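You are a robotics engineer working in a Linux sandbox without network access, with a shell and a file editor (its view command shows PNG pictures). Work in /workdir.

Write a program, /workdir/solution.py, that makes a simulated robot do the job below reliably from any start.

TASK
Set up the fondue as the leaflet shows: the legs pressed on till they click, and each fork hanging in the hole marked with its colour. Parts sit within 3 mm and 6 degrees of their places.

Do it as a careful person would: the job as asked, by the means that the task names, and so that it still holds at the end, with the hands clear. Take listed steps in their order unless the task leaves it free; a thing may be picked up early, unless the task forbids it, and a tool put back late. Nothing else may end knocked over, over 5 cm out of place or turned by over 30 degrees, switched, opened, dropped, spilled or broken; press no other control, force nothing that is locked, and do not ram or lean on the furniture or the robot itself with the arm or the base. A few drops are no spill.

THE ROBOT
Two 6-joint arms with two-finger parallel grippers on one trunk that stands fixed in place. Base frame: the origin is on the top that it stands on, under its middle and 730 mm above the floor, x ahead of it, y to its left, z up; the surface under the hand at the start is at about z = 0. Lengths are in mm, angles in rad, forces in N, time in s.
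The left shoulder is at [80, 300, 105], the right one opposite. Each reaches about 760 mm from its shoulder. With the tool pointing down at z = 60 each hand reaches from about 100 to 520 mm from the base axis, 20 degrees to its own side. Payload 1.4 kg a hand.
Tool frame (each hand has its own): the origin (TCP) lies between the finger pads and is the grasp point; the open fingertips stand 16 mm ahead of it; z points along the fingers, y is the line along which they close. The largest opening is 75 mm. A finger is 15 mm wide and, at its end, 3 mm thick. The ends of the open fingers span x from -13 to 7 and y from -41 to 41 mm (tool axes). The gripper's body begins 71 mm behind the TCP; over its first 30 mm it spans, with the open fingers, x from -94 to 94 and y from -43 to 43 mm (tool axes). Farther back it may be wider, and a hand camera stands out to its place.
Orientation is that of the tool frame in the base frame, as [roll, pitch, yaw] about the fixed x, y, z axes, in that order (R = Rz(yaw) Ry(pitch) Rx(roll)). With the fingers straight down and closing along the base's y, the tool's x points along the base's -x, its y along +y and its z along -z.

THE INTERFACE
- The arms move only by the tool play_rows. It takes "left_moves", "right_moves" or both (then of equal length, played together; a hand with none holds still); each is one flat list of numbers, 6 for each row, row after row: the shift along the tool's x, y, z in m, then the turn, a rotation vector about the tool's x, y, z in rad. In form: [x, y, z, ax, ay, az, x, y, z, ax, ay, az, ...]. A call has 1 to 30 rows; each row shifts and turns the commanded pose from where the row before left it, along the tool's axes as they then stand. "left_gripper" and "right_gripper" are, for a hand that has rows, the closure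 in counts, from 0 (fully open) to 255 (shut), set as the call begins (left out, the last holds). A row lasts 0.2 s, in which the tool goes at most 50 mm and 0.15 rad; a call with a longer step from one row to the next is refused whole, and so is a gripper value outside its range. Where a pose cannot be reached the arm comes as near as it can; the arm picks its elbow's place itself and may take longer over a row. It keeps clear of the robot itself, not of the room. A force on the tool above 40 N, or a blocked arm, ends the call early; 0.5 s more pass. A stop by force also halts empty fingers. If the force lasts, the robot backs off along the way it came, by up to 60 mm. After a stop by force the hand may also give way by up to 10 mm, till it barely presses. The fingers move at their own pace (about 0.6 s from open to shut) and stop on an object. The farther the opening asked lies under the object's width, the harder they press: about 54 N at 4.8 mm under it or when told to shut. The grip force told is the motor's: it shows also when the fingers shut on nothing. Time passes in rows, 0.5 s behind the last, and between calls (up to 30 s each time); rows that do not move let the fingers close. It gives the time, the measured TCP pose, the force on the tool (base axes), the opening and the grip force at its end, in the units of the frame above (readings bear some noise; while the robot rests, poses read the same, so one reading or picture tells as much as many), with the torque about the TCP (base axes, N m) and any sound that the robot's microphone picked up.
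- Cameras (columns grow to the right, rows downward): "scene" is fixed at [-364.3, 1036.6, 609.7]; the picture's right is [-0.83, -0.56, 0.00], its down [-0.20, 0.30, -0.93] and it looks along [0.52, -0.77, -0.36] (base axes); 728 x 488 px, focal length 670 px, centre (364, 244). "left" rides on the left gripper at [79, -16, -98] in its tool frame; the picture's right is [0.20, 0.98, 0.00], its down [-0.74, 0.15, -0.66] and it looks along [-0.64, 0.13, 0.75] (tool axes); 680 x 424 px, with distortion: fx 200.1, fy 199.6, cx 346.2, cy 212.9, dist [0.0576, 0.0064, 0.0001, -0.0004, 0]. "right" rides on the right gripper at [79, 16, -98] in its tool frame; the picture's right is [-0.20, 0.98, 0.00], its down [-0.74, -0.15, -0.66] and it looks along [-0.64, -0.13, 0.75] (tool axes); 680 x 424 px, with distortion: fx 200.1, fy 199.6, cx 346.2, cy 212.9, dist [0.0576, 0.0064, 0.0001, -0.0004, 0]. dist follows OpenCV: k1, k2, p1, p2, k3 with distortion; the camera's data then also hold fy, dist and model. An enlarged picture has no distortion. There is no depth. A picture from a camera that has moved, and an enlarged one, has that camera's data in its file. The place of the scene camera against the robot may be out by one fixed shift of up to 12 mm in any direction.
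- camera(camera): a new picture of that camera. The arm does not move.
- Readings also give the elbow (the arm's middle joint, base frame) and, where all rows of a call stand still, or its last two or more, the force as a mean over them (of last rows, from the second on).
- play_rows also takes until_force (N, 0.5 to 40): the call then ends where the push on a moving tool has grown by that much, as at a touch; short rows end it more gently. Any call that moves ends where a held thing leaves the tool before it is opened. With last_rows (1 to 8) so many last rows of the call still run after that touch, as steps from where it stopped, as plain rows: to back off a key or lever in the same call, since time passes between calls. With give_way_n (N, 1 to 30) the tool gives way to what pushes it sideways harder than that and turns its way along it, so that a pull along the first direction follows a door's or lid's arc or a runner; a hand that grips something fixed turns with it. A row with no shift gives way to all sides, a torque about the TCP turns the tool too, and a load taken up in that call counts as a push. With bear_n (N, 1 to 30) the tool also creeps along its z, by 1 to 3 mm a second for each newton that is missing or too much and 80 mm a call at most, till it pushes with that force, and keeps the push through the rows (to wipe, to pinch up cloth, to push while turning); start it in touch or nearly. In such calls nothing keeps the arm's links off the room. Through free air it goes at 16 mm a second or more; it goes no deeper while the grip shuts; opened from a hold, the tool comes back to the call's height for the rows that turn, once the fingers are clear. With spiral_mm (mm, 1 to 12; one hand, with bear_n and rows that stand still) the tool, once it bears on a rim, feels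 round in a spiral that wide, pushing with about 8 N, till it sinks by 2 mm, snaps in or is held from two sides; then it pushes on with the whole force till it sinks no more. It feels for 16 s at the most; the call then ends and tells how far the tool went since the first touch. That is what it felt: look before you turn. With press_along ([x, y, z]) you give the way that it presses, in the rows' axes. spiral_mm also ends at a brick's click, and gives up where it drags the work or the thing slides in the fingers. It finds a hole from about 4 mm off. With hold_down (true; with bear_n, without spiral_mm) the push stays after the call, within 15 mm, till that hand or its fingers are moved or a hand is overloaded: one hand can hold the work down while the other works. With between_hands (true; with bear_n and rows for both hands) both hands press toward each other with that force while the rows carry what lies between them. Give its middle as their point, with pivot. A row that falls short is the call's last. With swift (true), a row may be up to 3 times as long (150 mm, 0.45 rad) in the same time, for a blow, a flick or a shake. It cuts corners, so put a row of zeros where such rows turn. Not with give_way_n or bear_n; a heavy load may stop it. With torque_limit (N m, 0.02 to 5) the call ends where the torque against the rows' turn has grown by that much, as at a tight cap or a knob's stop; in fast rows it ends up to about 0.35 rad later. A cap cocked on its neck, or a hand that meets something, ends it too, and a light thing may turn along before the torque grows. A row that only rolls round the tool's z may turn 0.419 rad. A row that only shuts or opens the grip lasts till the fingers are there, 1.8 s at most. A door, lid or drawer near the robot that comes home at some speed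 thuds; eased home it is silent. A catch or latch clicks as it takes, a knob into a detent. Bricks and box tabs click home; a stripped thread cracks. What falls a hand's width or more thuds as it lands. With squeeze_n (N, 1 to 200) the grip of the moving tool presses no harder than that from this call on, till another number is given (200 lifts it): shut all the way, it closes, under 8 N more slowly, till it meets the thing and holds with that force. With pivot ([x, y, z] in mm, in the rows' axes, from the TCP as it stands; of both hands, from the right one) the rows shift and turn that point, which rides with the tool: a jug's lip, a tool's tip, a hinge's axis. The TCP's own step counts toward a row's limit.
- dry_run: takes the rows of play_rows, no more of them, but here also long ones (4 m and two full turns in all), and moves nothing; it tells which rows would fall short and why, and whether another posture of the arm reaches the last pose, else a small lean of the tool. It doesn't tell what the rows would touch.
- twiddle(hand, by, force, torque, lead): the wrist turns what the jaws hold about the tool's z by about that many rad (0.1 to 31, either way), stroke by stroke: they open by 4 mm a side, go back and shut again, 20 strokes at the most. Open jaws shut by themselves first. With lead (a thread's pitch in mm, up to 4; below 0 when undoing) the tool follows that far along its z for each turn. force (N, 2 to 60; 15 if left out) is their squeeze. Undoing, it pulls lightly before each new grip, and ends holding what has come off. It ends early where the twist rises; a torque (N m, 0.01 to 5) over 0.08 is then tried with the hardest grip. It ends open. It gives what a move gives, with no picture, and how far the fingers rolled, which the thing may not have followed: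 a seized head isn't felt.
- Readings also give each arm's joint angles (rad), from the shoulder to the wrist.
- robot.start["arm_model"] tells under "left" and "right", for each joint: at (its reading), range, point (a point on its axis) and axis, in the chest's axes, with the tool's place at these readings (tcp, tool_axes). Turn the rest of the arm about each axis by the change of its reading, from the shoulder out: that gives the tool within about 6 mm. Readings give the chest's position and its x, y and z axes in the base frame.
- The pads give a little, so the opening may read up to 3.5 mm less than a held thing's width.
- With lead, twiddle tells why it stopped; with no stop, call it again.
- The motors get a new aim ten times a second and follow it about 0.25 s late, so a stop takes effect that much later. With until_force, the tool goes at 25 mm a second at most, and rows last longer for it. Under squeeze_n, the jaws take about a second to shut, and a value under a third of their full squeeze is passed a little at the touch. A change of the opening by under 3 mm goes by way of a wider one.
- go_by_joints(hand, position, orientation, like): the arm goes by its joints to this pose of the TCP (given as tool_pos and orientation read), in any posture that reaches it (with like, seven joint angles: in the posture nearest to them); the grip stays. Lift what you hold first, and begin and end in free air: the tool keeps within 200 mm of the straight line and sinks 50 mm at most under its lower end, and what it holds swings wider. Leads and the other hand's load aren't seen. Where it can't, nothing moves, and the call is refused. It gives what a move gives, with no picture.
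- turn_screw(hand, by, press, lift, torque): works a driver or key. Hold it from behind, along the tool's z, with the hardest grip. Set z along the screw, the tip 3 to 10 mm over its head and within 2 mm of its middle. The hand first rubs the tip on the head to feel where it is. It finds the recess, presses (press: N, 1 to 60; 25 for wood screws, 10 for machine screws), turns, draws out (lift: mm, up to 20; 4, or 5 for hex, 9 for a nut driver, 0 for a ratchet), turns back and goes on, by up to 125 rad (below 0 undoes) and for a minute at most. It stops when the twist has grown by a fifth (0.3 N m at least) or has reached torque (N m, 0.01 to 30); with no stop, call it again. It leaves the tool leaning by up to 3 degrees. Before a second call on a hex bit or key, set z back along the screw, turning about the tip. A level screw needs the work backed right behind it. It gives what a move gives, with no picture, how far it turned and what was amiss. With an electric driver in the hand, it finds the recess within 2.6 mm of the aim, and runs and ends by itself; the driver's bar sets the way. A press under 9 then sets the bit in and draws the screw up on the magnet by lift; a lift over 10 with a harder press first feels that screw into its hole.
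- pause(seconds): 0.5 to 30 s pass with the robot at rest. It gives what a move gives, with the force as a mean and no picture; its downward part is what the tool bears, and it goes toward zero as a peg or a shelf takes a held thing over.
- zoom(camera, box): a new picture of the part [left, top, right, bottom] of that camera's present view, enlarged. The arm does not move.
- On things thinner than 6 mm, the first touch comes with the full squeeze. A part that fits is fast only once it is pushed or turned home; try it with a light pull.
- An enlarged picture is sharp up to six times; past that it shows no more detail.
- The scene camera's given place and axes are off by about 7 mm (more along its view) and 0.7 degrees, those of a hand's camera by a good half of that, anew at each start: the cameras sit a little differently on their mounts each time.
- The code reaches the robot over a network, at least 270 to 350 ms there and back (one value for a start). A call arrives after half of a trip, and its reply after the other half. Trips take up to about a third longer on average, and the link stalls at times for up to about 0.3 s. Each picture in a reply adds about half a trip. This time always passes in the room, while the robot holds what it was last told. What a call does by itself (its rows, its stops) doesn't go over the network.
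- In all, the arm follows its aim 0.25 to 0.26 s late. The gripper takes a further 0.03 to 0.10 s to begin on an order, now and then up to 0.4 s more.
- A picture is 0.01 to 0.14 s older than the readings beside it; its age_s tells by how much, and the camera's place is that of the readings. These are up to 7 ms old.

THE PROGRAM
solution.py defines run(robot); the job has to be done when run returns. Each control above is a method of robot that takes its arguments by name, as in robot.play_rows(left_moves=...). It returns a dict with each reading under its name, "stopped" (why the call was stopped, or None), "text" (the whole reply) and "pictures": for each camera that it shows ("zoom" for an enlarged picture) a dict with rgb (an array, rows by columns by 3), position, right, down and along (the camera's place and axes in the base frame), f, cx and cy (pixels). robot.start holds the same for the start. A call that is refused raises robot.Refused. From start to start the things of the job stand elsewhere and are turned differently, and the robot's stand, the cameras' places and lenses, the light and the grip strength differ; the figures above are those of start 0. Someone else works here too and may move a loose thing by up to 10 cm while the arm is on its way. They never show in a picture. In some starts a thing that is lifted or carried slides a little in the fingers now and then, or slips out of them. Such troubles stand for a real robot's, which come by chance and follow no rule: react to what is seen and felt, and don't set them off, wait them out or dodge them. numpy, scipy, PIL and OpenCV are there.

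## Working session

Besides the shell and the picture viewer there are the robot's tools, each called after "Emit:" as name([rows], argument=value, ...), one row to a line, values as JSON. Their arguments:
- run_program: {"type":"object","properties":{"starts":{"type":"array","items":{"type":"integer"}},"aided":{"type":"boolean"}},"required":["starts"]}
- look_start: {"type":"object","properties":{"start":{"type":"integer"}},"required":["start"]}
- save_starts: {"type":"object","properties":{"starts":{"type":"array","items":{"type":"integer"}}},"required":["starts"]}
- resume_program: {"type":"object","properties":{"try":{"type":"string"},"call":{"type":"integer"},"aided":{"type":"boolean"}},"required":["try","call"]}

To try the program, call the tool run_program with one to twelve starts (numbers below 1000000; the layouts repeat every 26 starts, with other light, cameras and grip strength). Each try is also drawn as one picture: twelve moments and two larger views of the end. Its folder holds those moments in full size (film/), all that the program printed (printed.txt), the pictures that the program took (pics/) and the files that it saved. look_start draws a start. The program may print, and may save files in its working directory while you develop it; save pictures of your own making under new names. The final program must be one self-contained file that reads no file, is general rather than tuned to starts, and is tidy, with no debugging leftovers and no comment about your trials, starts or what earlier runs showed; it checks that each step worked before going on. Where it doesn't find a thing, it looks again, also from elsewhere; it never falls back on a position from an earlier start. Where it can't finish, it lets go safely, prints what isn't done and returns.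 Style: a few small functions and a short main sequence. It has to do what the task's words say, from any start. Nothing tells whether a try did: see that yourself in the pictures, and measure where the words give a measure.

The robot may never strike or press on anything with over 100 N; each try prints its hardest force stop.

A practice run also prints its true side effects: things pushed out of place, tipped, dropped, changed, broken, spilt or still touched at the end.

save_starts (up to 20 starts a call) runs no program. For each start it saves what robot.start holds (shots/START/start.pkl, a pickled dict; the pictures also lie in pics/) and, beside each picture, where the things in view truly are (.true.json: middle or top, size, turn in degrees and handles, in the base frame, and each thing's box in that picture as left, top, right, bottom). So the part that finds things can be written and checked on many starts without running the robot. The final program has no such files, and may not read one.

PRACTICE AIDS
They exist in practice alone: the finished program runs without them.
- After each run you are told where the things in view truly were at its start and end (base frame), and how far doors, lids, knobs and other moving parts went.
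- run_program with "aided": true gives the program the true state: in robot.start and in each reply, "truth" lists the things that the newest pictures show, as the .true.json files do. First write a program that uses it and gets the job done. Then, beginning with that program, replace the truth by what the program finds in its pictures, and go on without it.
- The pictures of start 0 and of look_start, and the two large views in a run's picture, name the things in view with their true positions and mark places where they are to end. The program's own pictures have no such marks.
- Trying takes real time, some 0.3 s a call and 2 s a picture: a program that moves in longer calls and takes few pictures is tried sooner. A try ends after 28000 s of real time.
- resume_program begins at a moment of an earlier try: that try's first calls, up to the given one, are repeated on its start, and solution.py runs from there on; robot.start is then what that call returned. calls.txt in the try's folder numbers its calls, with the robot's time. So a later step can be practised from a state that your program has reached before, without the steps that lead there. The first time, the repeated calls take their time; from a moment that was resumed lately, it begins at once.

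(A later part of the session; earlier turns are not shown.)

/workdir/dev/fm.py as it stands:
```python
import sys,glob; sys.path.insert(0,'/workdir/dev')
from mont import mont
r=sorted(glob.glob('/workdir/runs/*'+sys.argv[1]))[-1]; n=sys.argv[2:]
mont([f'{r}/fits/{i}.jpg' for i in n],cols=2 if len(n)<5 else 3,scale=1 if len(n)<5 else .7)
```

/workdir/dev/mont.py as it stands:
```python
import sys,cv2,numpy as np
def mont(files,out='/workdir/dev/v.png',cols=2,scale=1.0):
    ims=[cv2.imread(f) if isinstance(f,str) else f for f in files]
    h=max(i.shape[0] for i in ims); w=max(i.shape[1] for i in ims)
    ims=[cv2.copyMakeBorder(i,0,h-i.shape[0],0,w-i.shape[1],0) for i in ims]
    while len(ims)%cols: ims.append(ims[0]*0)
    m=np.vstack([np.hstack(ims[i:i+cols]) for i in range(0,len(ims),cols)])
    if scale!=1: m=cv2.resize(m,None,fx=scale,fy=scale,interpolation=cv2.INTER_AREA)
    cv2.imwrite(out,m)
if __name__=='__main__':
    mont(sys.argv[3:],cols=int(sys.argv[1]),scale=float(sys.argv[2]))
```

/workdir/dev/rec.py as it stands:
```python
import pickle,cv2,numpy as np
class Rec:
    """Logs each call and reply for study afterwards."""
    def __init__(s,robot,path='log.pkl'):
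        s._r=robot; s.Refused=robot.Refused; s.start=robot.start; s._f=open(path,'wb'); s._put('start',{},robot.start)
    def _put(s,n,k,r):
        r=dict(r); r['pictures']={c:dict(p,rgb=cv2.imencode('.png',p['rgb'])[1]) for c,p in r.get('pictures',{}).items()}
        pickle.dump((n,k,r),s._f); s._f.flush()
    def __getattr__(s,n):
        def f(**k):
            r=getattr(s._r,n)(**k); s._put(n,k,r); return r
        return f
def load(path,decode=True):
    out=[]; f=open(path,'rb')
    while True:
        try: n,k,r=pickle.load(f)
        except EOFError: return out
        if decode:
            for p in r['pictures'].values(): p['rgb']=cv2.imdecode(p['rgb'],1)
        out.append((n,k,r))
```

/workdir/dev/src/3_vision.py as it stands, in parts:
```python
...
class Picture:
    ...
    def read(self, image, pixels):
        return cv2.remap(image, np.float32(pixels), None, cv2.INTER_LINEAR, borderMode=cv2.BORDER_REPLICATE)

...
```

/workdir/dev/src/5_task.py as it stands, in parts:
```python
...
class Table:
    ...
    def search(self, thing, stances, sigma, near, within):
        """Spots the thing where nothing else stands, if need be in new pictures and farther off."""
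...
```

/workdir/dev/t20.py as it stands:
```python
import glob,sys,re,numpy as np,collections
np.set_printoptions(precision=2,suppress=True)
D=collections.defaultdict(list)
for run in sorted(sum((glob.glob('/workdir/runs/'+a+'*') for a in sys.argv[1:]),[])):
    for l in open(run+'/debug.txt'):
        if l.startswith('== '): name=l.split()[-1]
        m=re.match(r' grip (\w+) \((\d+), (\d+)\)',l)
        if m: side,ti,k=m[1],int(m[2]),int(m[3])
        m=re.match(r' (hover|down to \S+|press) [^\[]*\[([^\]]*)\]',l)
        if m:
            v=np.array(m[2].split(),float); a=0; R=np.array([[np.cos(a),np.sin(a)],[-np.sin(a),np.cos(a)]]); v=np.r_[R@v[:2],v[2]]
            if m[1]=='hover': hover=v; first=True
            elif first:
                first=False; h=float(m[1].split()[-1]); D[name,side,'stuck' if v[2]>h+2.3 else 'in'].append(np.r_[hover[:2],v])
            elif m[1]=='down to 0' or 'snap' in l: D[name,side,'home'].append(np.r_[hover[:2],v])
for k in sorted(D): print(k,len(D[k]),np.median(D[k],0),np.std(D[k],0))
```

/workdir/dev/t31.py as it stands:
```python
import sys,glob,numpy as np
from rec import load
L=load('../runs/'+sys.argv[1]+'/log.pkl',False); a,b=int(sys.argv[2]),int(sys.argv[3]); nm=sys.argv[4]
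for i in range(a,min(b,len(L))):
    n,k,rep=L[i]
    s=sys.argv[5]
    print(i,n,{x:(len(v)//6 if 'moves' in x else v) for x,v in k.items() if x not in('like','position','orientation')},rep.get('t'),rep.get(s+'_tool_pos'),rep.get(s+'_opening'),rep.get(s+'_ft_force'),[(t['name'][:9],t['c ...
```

```bash
cd /workdir/dev; python3 fm.py 031_start57 592 593 595 640; python3 t31.py 031_start57 644 650 fork right | cut -c1-330
```

```text
644 play_rows {'right_moves': 9} 1160.3 [245.2, -166.5, 148.9] 39.8 [-0.1, -0.1, -1.2] [('fondue fo', [332.0, -159.0, 89.0], 0), ('fondue fo', [244.0, -163.0, 89.0], 0), ('fondue fo', [317.0, 110.0, 96.0], 0), ('fondue fo', [222.0, 46.0, 96.0], 0), ('fork hold', [310.0, -160.0, 43.0], 0)]
645 zoom {'camera': 'right', 'box': [219, 89, 472, 247]} None None None None [('fondue fo', [332.0, -159.0, 89.0], 0), ('fondue fo', [244.0, -163.0, 89.0], 0), ('fondue fo', [317.0, 110.0, 96.0], 0), ('fondue fo', [222.0, 46.0, 96.0], 0), ('fork hold', [310.0, -160.0, 43.0], 0)]
646 play_rows {'right_moves': 3, 'right_gripper': 255} 1162.5 [245.4, -166.6, 149.0] 13.0 [-0.1, -0.3, 0.4] [('fondue fo', [332.0, -159.0, 89.0], 0), ('fondue fo', [244.0, -163.0, 89.0], 0), ('fondue fo', [317.0, 110.0, 96.0], 0), ('fondue fo', [222.0, 46.0, 96.0], 0), ('fork hold', [310.0, -160.0, 43.0], 0)]
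647 play_rows {'right_moves': 30} 1169.3 [246.4, -165.9, 234.9] 13.0 [-1.5, -0.5, -3.4] [('fondue fo', [332.0, -159.0, 89.0], 0), ('fondue fo', [245.0, -162.0, 175.0], 0), ('fondue fo', [317.0, 110.0, 96.0], 0), ('fondue fo', [222.0, 46.0, 96.0], 0), ('fork hold', [310.0, -160.0, 43.0], 0)]
648 zoom {'camera': 'right', 'box': [213, 85, 481, 252]} None None None None [('fondue fo', [332.0, -159.0, 89.0], 0), ('fondue fo', [245.0, -162.0, 175.0], 0), ('fondue fo', [317.0, 110.0, 96.0], 0), ('fondue fo', [222.0, 46.0, 96.0], 0), ('fork hold', [310.0, -160.0, 43.0], 0)]
649 dry_run {'right_moves': 14} None None None None [('fondue fo', [332.0, -159.0, 89.0], 0), ('fondue fo', [245.0, -162.0, 175.0], 0), ('fondue fo', [317.0, 110.0, 96.0], 0), ('fondue fo', [222.0, 46.0, 96.0], 0), ('fork hold', [310.0, -160.0, 43.0], 0)]
```

View /workdir/dev/v.png

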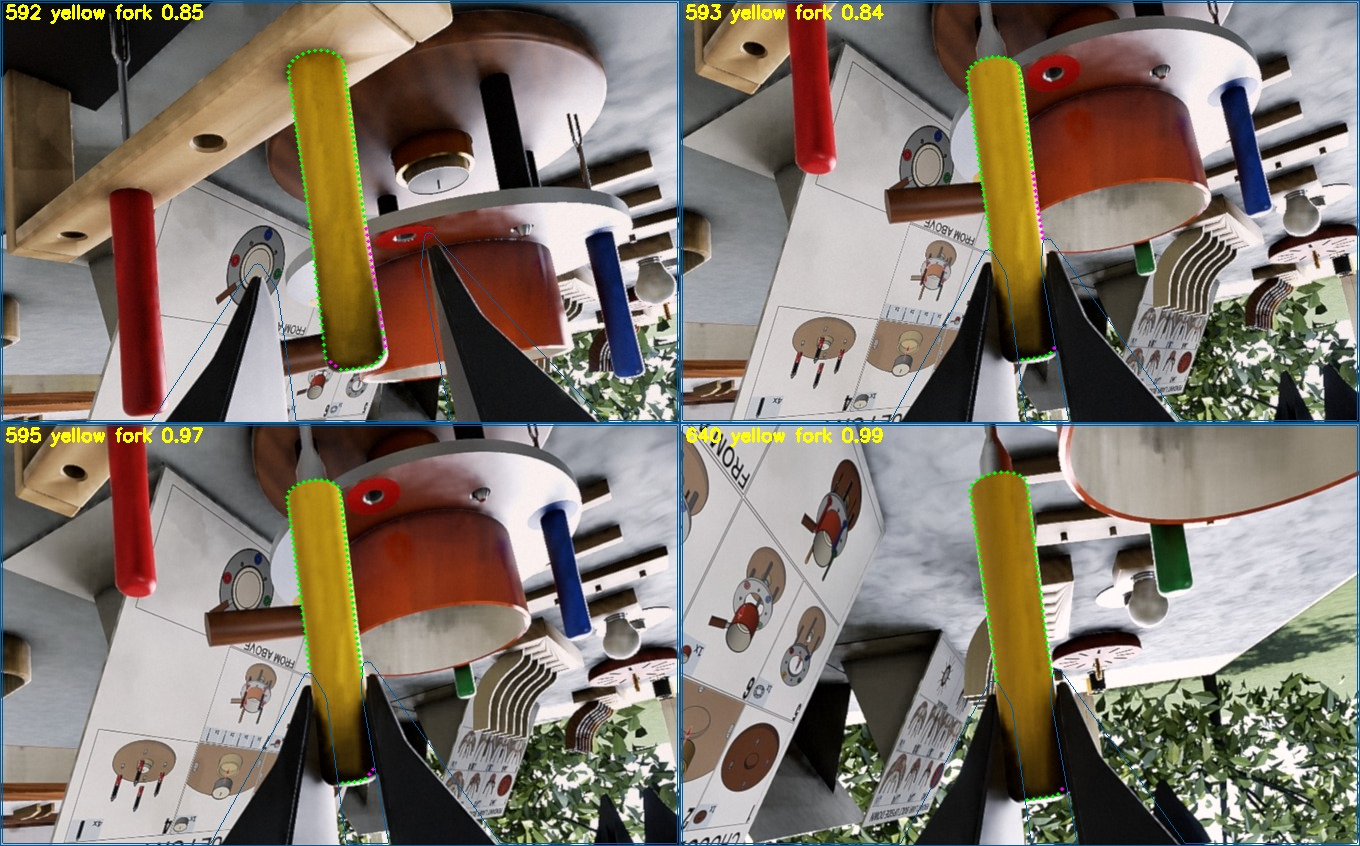

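```bash
cd /workdir/dev; cat > t32.py <<'E'
import glob,sys,re,numpy as np,collections
for run in sorted(sum((glob.glob('/workdir/runs/'+a+'*') for a in sys.argv[1:]),[])):
    try: L=open(run+'/debug.txt').read().splitlines()
    except: continue
    last=''
    for i,l in enumerate(L):
        m=re.match(r'  sees (.*) \[(.*)\] SLID',l)
        if m and m[1]!='board':
            e=list(map(int,m[2].split(','))); r=int(np.argmax(e))
            if r==0: r=1+int(e[2]>e[1])
            f=L[i-3+r]; 
            if '[' in f: print(run[14:].replace('start',''),m[1][-6:],e,'R%d'%r,f.split()[1],f.split()[2],re.sub(' +',' ',f[f.index('['):f.index(']')]),last)
        if l.startswith((' opening',' hover',' down',' press')): last=l.split()[0]
        elif l.startswith('  sees') and last=='opening': last='carried'
E
python3 t32.py 029 031 > /tmp/s.txt; wc -l /tmp/s.txt; grep -v -E "(down|press)$" /tmp/s.txt | sort -k2,2 -s | cut -c1-110 | head -70
```

```text
40 /tmp/s.txt
029_114  light [25, 27, 23] R1 51 c132 [-0.1 -0.2 0.8 -0.5 -0.8 -0.5 1.3 hover
029_115  light [27, 27, 24] R1 50 c133 [ 0.2 -0.1 0.7 -0.4 -1.3 0.6 1.  carried
029_116  light [24, 26, 22] R1 84 c168 [ 0.2 0.6 1.4 -0.6 0.4 0.8 1.5 hover
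029_117  light [24, 24, 21] R1 49 c135 [ 0.1 -0.1 -0.5 -0.3 -0.7 0.5 0.4 carried
031_64  light [23, 24, 19] R1 69 c180 [ 0.3 -0.4 -0.6 -0.4 -0.6 -1. 0.  hover
031_63 d fork [33, 33, 30] R1 567 c625 [ 3.7 4.5 -2.9 1.6 -1.3 -0. 0.2 opening
029_112 e fork [33, 33, 30] R1 661 c574 [ 4.1 -1.3 -2.2 -0.4 -1.4 0.1 0.3 opening
029_115 e fork [34, 35, 31] R1 570 c493 [ 5.1 -1.8 -2.4 -0.7 -1.9 0. 0.6 opening
029_121 e fork [33, 35, 31] R1 594 c499 [ 1.7 -0.7 -1.3 -0.3 -0.5 0. 0.4 carried
031_53 e fork [32, 35, 31] R1 413 c548 [ 6.1 -3.1 -2.4 -1. -1.9 -0.1 0.5 opening
031_64 e fork [33, 34, 30] R1 511 c579 [ 5.5 -2.8 -2.9 -1. -1.8 -0.4 0.6 opening
029_112 leg [22, 24, 21] R1 157 c224 [ 0.3 0.2 0.5 -0.2 -0.3 0.2 -0.6 opening
029_114 leg [24, 24, 21] R1 81 c174 [ 0.1 0. 0.5 -0.3 -0.3 -0.2 -0.1 opening
029_120 leg [18, 23, 21] R1 88 c179 [ 0.3 0. 0.2 -0.2 -0.5 -0. 0.2 opening
029_120 leg [18, 24, 11] R1 204 c249 [ 0.8 0. 0.2 -0.1 -0.5 -0.1 0.1 opening
031_66 leg [16, 25, 22] R1 276 c321 [ 0.2 -0.2 0.2 0.2 -0.1 0.1 -0.4 opening
031_75 leg [12, 23, 17] R1 106 c210 [ 0.6 1.8 6.9 1.2 -0.3 0.1 0.2 opening
031_75 leg [23, 20, 24] R2 332 c369 [-1.2 -1.4 0.8 -1.7 3.3 0.3 -0.  opening
029_112 n fork [32, 34, 30] R1 732 c624 [ 4.2 -1.9 -2.3 -0.7 -1.5 -0. 0.2 opening
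029_115 n fork [33, 34, 29] R1 633 c543 [ 3.9 -2.1 -2.1 -0.8 -1.3 0. 0.3 opening
029_121 n fork [33, 34, 29] R1 703 c566 [ 1.2 -0.5 -0.7 -0.2 -0.4 0.9 0.3 hover
031_53 n fork [34, 36, 32] R1 476 c597 [ 4.4 -1.9 -2. -0.7 -1.5 -0.1 0.5 opening
029_108 pot [128, 131, 114] R1 476 c435 [-0.1 -0.2 -0.1 -0.2 -0.1 0.2 0.2 hover
029_114 pot [-13, -30, 114] R2 456 c422 [-4.2 4.7 -2.9 3.4 3.3 -1.5 -0.  carried
029_119 pot [23, 116, 119] R2 449 c451 [-0.8 2.4 -1.9 2.4 0.5 2.8 -0.  carried
031_60 pot [-55, -1, 104] R2 564 c532 [ 1.7 -7.9 -25.6 -6.8 -2.7 -8.7 -0.  hover
031_62 pot [-17, -85, 110] R2 378 c456 [-2.2 2.5 -0.6 1.9 1.7 1.4 0.  carried
031_66 pot [-125, 76, 119] R2 549 c547 [ 5. -1.2 -0.9 1.3 -1.3 4. -0.1 opening
029_116 ring [-55, 118, 104] R1 502 c438 [ 0.5 -0.5 -6.7 0.7 -0.8 0. -0.1 carried
029_117 ring [-24, -91, 125] R2 402 c382 [ 3.8 -6.1 -1.3 -1.4 -0.2 -5.3 -0.1 opening
029_117 ring [-28, 165, 143] R1 473 c425 [ 1.2 -1.6 -4.3 0.2 0.5 -1.7 -0.2 hover
029_119 ring [-26, 108, 93] R1 379 c397 [-1.3 1.6 -1. 0.3 -0.1 -1.2 -0.1 carried
031_53 ring [-104, 158, 138] R1 363 c420 [ 2.7 -2.3 -2. -4.3 -1.7 -2.1 -0.1 opening
031_57 ring [-26, -26, 135] R2 369 c405 [ 4.3 -5.1 -0.3 -1.1 -0.4 -5.1 -0.  opening
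031_60 ring [26, -71, 106] R2 487 c464 [-0.4 -5.8 -2.6 0.4 -1.6 3.4 -0.3 opening
031_64 ring [-103, 163, 141] R1 412 c443 [ 3.1 -2.2 -1.7 -0.7 0.7 -2.1 -0.2 opening
031_66 ring [-82, -72, 101] R2 522 c443 [ 3.4 -3.8 -0.9 -2.6 -1.2 -3.5 -0.2 opening
031_66 ring [70, 125, 109] R1 524 c449 [ 0.5 -0.7 -0.6 -1.7 -0.8 -0.6 -0.2 carried
029_109 w fork [33, 35, 32] R1 813 c687 [ 3.3 4.1 -2. 1.3 -1.1 0. 0.1 opening
031_57 w fork [27, 26, 29] R2 595 c648 [-7. -7.1 0.9 -4.9 4.8 -1.1 -0.8 opening
```

```bash
cd /workdir/dev; python3 t20.py 028 029 031 | grep -v home; cat > t33.py <<'E'
import glob,sys,re,numpy as np,collections
D=collections.defaultdict(collections.Counter)
for run in sorted(sum((glob.glob('/workdir/runs/'+a+'*') for a in sys.argv[1:]),[])):
    for job in open(run+'/debug.txt').read().split('#### job')[1:]:
        name=re.search('== (.*)',job)[1].split()[-1]; n=job.count('does not go into')+job.count('does not click'); D[name][n]+=1
        if n>2: print(run[14:],name,job.split()[:3],n)
for k in D: print(k,sorted(D[k].items()))
E
python3 t33.py 028 029 031; cat ../runs/02[89]*/debug.txt ../runs/031*/debug.txt | grep TROUBLE | cut -c1-50 | sort | uniq -c | sort -rn
```

```text
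('cup', 'left', 'in') 24 [ 0.05  0.1   0.45 -0.05  0.4 ] [0.43 0.5  0.74 0.43 0.24]
('cup', 'left', 'stuck') 2 [ 0.15  0.05  4.05 -0.7   4.25] [0.55 0.65 0.05 0.   0.15]
('cup', 'right', 'in') 10 [-0.5  -0.45  0.3  -0.05  0.3 ] [0.53 0.46 0.62 0.44 0.43]
('cup', 'right', 'stuck') 1 [-1.   0.   2.7 -0.3  3.1] [0. 0. 0. 0. 0.]
('fork', 'left', 'in') 69 [-0.1  0.2  0.5  0.2 64.4] [0.74 0.62 1.27 0.69 0.82]
('fork', 'left', 'stuck') 53 [ 0.5  0.2  3.1  1.1 73.6] [0.7  0.66 1.53 1.41 1.62]
('fork', 'right', 'in') 56 [-0.15 -0.05  0.25  0.1  64.6 ] [0.68 0.59 1.42 0.76 1.27]
('fork', 'right', 'stuck') 24 [-0.05  0.    4.    0.45 71.2 ] [0.56 0.71 1.23 2.45 0.76]
('leg', 'left', 'in') 118 [-0.1 -0.1  0.2 -0.2  5.9] [0.53 0.47 0.54 0.59 0.82]
('leg', 'left', 'stuck') 15 [ 0.   0.   3.3 -0.2 11.3] [0.55 0.57 1.93 0.84 0.82]
('leg', 'right', 'in') 15 [-0.4 -0.1  0.3  0.3  6.2] [0.51 0.73 1.06 0.39 0.79]
('leg', 'right', 'stuck') 2 [-0.05 -0.15  3.45  0.65 12.1 ] [0.75 0.55 0.55 0.65 0.2 ]
('light', 'left', 'in') 7 [ 0.1 -0.3  0.5 -0.3  3.1] [0.41 0.55 0.99 0.59 1.17]
('light', 'left', 'stuck') 2 [ 0.45  0.3   3.55 -1.   10.  ] [0.15 0.4  0.65 0.5  0.  ]
('light', 'right', 'in') 21 [-0.1 -0.1  0.8  0.1  4.2] [0.5  0.5  0.72 0.74 0.75]
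('light', 'right', 'stuck') 1 [0.7 0.1 0.1 0.8 6.8] [0. 0. 0. 0. 0.]
('pot', 'left', 'in') 7 [ 0.1 -0.3 -0.6  0.1  7. ] [0.63 0.51 0.81 0.61 0.74]
('pot', 'right', 'in') 30 [ 0.1  -0.2  -0.55 -0.2   7.8 ] [1.29 0.81 0.69 0.64 2.91]
('ring', 'left', 'in') 25 [ 0.1  0.  -0.1 -0.2  5.3] [0.45 0.59 0.52 0.63 0.64]
('ring', 'left', 'stuck') 1 [ 0.1  0.5  1.5  1.  10.1] [0. 0. 0. 0. 0.]
('ring', 'right', 'in') 3 [ 0.6 -0.2 -0.1  0.6  4.4] [0.29 0.52 0.17 0.96 1.04]
028_start105 fork ['8', 'call', '464'] 4
028_start105 fork ['10', 'call', '719'] 11
028_start108 fork ['10', 'call', '609'] 9
028_start110 fork ['10', 'call', '628'] 9
028_start112 fork ['10', 'call', '647'] 11
028_start114 fork ['11', 'call', '588'] 4
028_start120 fork ['10', 'call', '645'] 11
031_start57 fork ['10', 'call', '629'] 15
cup [(0, 34), (1, 1), (2, 1)]
light [(0, 33), (2, 1)]
leg [(0, 115), (1, 16), (2, 1)]
ring [(0, 31), (1, 2)]
pot [(0, 33)]
fork [(0, 109), (1, 7), (2, 4), (4, 2), (9, 2), (11, 3), (15, 1)]
    114 TROUBLE it does not go into its seat
     49 TROUBLE injected
     34 TROUBLE no grip suits it
     25 TROUBLE it is not where it was
     15 TROUBLE the grip missed it
      6 TROUBLE the red fork is nowhere to be seen
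      6 TROUBLE the arm cannot get there
      5 TROUBLE the board is not where it was
      5 TROUBLE something is in the way
      5 TROUBLE a pose is out of reach
      4 TROUBLE yellow fork, red fork
      4 TROUBLE red fork
      2 TROUBLE it does not come in line
      2 TROUBLE cup, tea light, leg, leg, leg, leg, ring, 
      1 TROUBLE tea light, leg, leg, leg, leg, ring, pot, 
      1 TROUBLE stopped in row 9 (left hand): the held thi
      1 TROUBLE stopped in row 7 (left hand): the held thi
      1 TROUBLE stopped in row 4 (right hand): the held th
      1 TROUBLE stopped in row 16 (right hand): the held t
      1 TROUBLE stopped in row 16 (left hand): the held th
      1 TROUBLE stopped in row 12 (left hand): the held th
      1 TROUBLE stopped in row 11 (left hand): the held th
```

```bash
cd /workdir; grep -A110 "INJECT drop red" runs/031_start63/debug.txt | grep -v route | cut -c1-130 | head -64; grep -B8 -A12 "fit 106 c210" runs/031_start75/debug.txt | cut -c1-120
```

```text
INJECT drop red fork 2 [236.8  26.6 105.2]
   !! c630 heard thud
TROUBLE injected
== red fork
candidate [184 152   0] 0.6
spot red fork [184. 152.  15.] 0 +
 grip left (9, 43) cost 7.64 h138
   fit 569 c651 red fork BAD n71 s0.04 u0 [0. 0. 0. 0. 0. 0. 0.] 3.9px/mm
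TROUBLE it is not where it was
== red fork
candidate [188 152   0] 0.44
spot red fork [188.  152.   25.8] 0 +-
candidate [188 116   0] 0.24
spot red fork [188.  116.   25.8] 0 ++
 grip right (9, 7) cost 3.87 h124
   fit 570 c670 red fork BAD n61 s0.05 u0 [0. 0. 0. 0. 0. 0. 0.] 3.9px/mm
TROUBLE it is not where it was
== red fork
candidate [168 104   0] 0.26
spot red fork [168. 104.  15.] 0 +-
candidate [332 100   0] 0.23
spot red fork [332.  100.   22.5] -98 
candidate [132 164   0] 0.23
spot red fork [132.  164.   22.5] -22 
candidate [208  96   0] 0.21
spot red fork [208.  96.  15.] 0 +
 grip left (8, 39) cost 3.52 h138
   fit 571 c688 red fork BAD n38 s0.18 u0 [0. 0. 0. 0. 0. 0. 0.] 3.1px/mm
TROUBLE it is not where it was
== red fork
candidate [188 108   0] 0.24
spot red fork [188.  108.   12.1] 0 -
candidate [184 108   0] 0.22
spot red fork [184. 108.  15.] 0 +
 grip right (9, 8) cost 5.88 h138
   fit 572 c706 red fork BAD n24 s0.12 u0 [0. 0. 0. 0. 0. 0. 0.] 4.9px/mm
TROUBLE it is not where it was
== red fork
candidate [184 140   0] 0.53
spot red fork [184.  140.   13.7] 0 +
 grip left (9, 42) cost 4.55 h138
   fit 573 c723 red fork BAD n49 s0.02 u0 [0. 0. 0. 0. 0. 0. 0.] 3.7px/mm
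TROUBLE it is not where it was
== red fork
candidate [180 116   0] 0.45
spot red fork [180.  116.   22.5] -45 
candidate [152 144   0] 0.24
spot red fork [152. 144.  15.] 0 --
candidate [228  84   0] 0.24
spot red fork [228.   84.   22.5] -53 
candidate [208 108   0] 0.24
spot red fork [208.  108.   22.5] -53 
candidate [320  20   0] 0.21
spot red fork [320.   20.   22.5] 135 
candidate [404  52   0] 4.4
spot red fork [404.   52.   22.5] 90 ++++++++++
 grip left (11, 46) cost 49.02 h134
   fit 574 c794 red fork OK n115 s0.94 u6 [ 1.7 -4.5  1.6 -0.6 -0.7 -1.  -0.6] 3.4px/mm
  settle [-2.2 -2.  -0.4 -0.  -0.   0.4] bias [-2.3 -5.7  5.4 -3.6 -4.   3.1] F [ 0.2 -0.4 -0.6]
  settle [-0.9 -0.9 -0.8  0.1 -0.2  0.3] bias [-1.1 -4.7  3.3 -1.2 -2.8  3.1] F [ 0.1  0.5 -0.1]
   fit 575 c798 red fork OK n115 s0.93 u4 [ 1.1 -0.8  1.2 -0.1 -0.1  0.3 -0.6] 3.9px/mm
  settle [ 0.9 -1.9  7.   0.7  0.7  1. ] bias [ -0.8   1.8   4.8  -2.7 -10.5  -1.5] F [1.6 0.1 3.3]
  settle [ 1.2 -1.8  6.7  0.7  0.6  0.6] bias [ -0.4   8.3   6.   -3.7 -16.6  -2.3] F [-1.1 -0.2  5.8]
  settle [ 1.4 -1.4  6.7  0.7  0.5  0.6] bias [ -0.1  15.5   7.1  -4.5 -20.5  -2.6] F [0.1 0.6 6.7]
   fit 102 c201 leg OK n83 s0.87 u1 [-1.3  2.3  0.2  0.1  0.5  0.  -0.1] 4.2px/mm
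  settle [-0.6 -1.   0.7 -0.2  0.1  0. ] bias [-0.1 -1.4  0.6 -4.2  0.3 -0.1] F [ -4.6 -10.2  -3.5]
   fit 103 c204 leg OK n83 s0.90 u3 [ 1.6 -0.9 -0.7 -0.2  0.  -0.1 -0.2] 4.8px/mm
  settle [ 0.6 -0.7  0.1 -0.1  0.4  0.3] bias [  0.4  -3.3   5.7 -12.1   0.4  -0.8] F [ -3.  -10.   -2.4]
   fit 104 c207 leg OK n84 s0.93 u2 [ 0.7 -0.6 -1.  -0.2  0.  -0.1 -0.2] 4.9px/mm
 at grasp [ 0.2 -0.  -1.  -0.1  0.2  0.2]
 opening 13.2
   fit 105 c210 leg OK n67 s0.69 u1 [-0.2 -0.1  0.2 -0.2  0.2 -0.1 -0.2] 4.5px/mm
   fit 106 c210 leg OK n58 s0.95 u3 [ 0.6  1.8  6.9  1.2 -0.3  0.1  0.2] 4.5px/mm
   fit 107 c210 leg OK n58 s0.90 u2 [0.4 1.2 7.5 0.2 0.2 0.1 0.2] 4.5px/mm
  sees leg [12, 23, 17] SLID
  route 1 ends [28.6 14.4] lack 0.3
  settle [ 0.3  1.1 -0.5  0.2 -0.1 -0.2] bias [ -1.   -3.8   5.5 -10.9  -1.1  -1.1] F [ 1.1  0.1 -0.1]
   fit 108 c214 leg OK n58 s0.95 u1 [ 0.   0.   0.   0.2 -0.   0.1  0.4] 4.8px/mm
   fit 109 c214 leg OK n58 s0.95 u1 [ 0.   0.  -0.   0.2 -0.   0.1  0.4] 4.8px/mm
   fit 110 c214 leg OK n58 s0.97 u0 [-0.  -0.2  0.3  0.5 -0.2  0.4  0.3] 4.8px/mm
  sees leg [26, 23, 20] 
   fit 111 c215 board OK n137 s0.81 u3 [ 1.   0.7 -0.3  0.  -0.3  0.   0.3] 2.5px/mm
   fit 112 c215 cup OK n49 s1.00 u2 [ 0.4 -0.2  0.1  0.   0.   0.1  0.3] 3.1px/mm
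   fit 113 c215 tea light OK n130 s0.95 u1 [ 0.1  0.1  0.2 -0.3 -0.1  0.5  0.2] 3.3px/mm
   fit 114 c215 board OK n137 s0.81 u2 [ 1.   0.8 -0.3 -0.  -0.3 -0.   0.3] 2.5px/mm
```

```bash
cd /workdir/dev; python3 - <<'E'
from mont import mont
import re
t=open('../runs/031_start63/debug.txt').read().split('INJECT drop red')[1]
n=re.findall(r'fit (\d+) c',t)
mont(['../runs/031_start58/fits/53.jpg','../runs/031_start58/fits/54.jpg']+['../runs/031_start63/fits/%s.jpg'%i for i in (n[0],n[-1])]+['../runs/031_start75/fits/%s.jpg'%i for i in (105,106)],cols=3,scale=.7)
E
```

```text
(no output)
```

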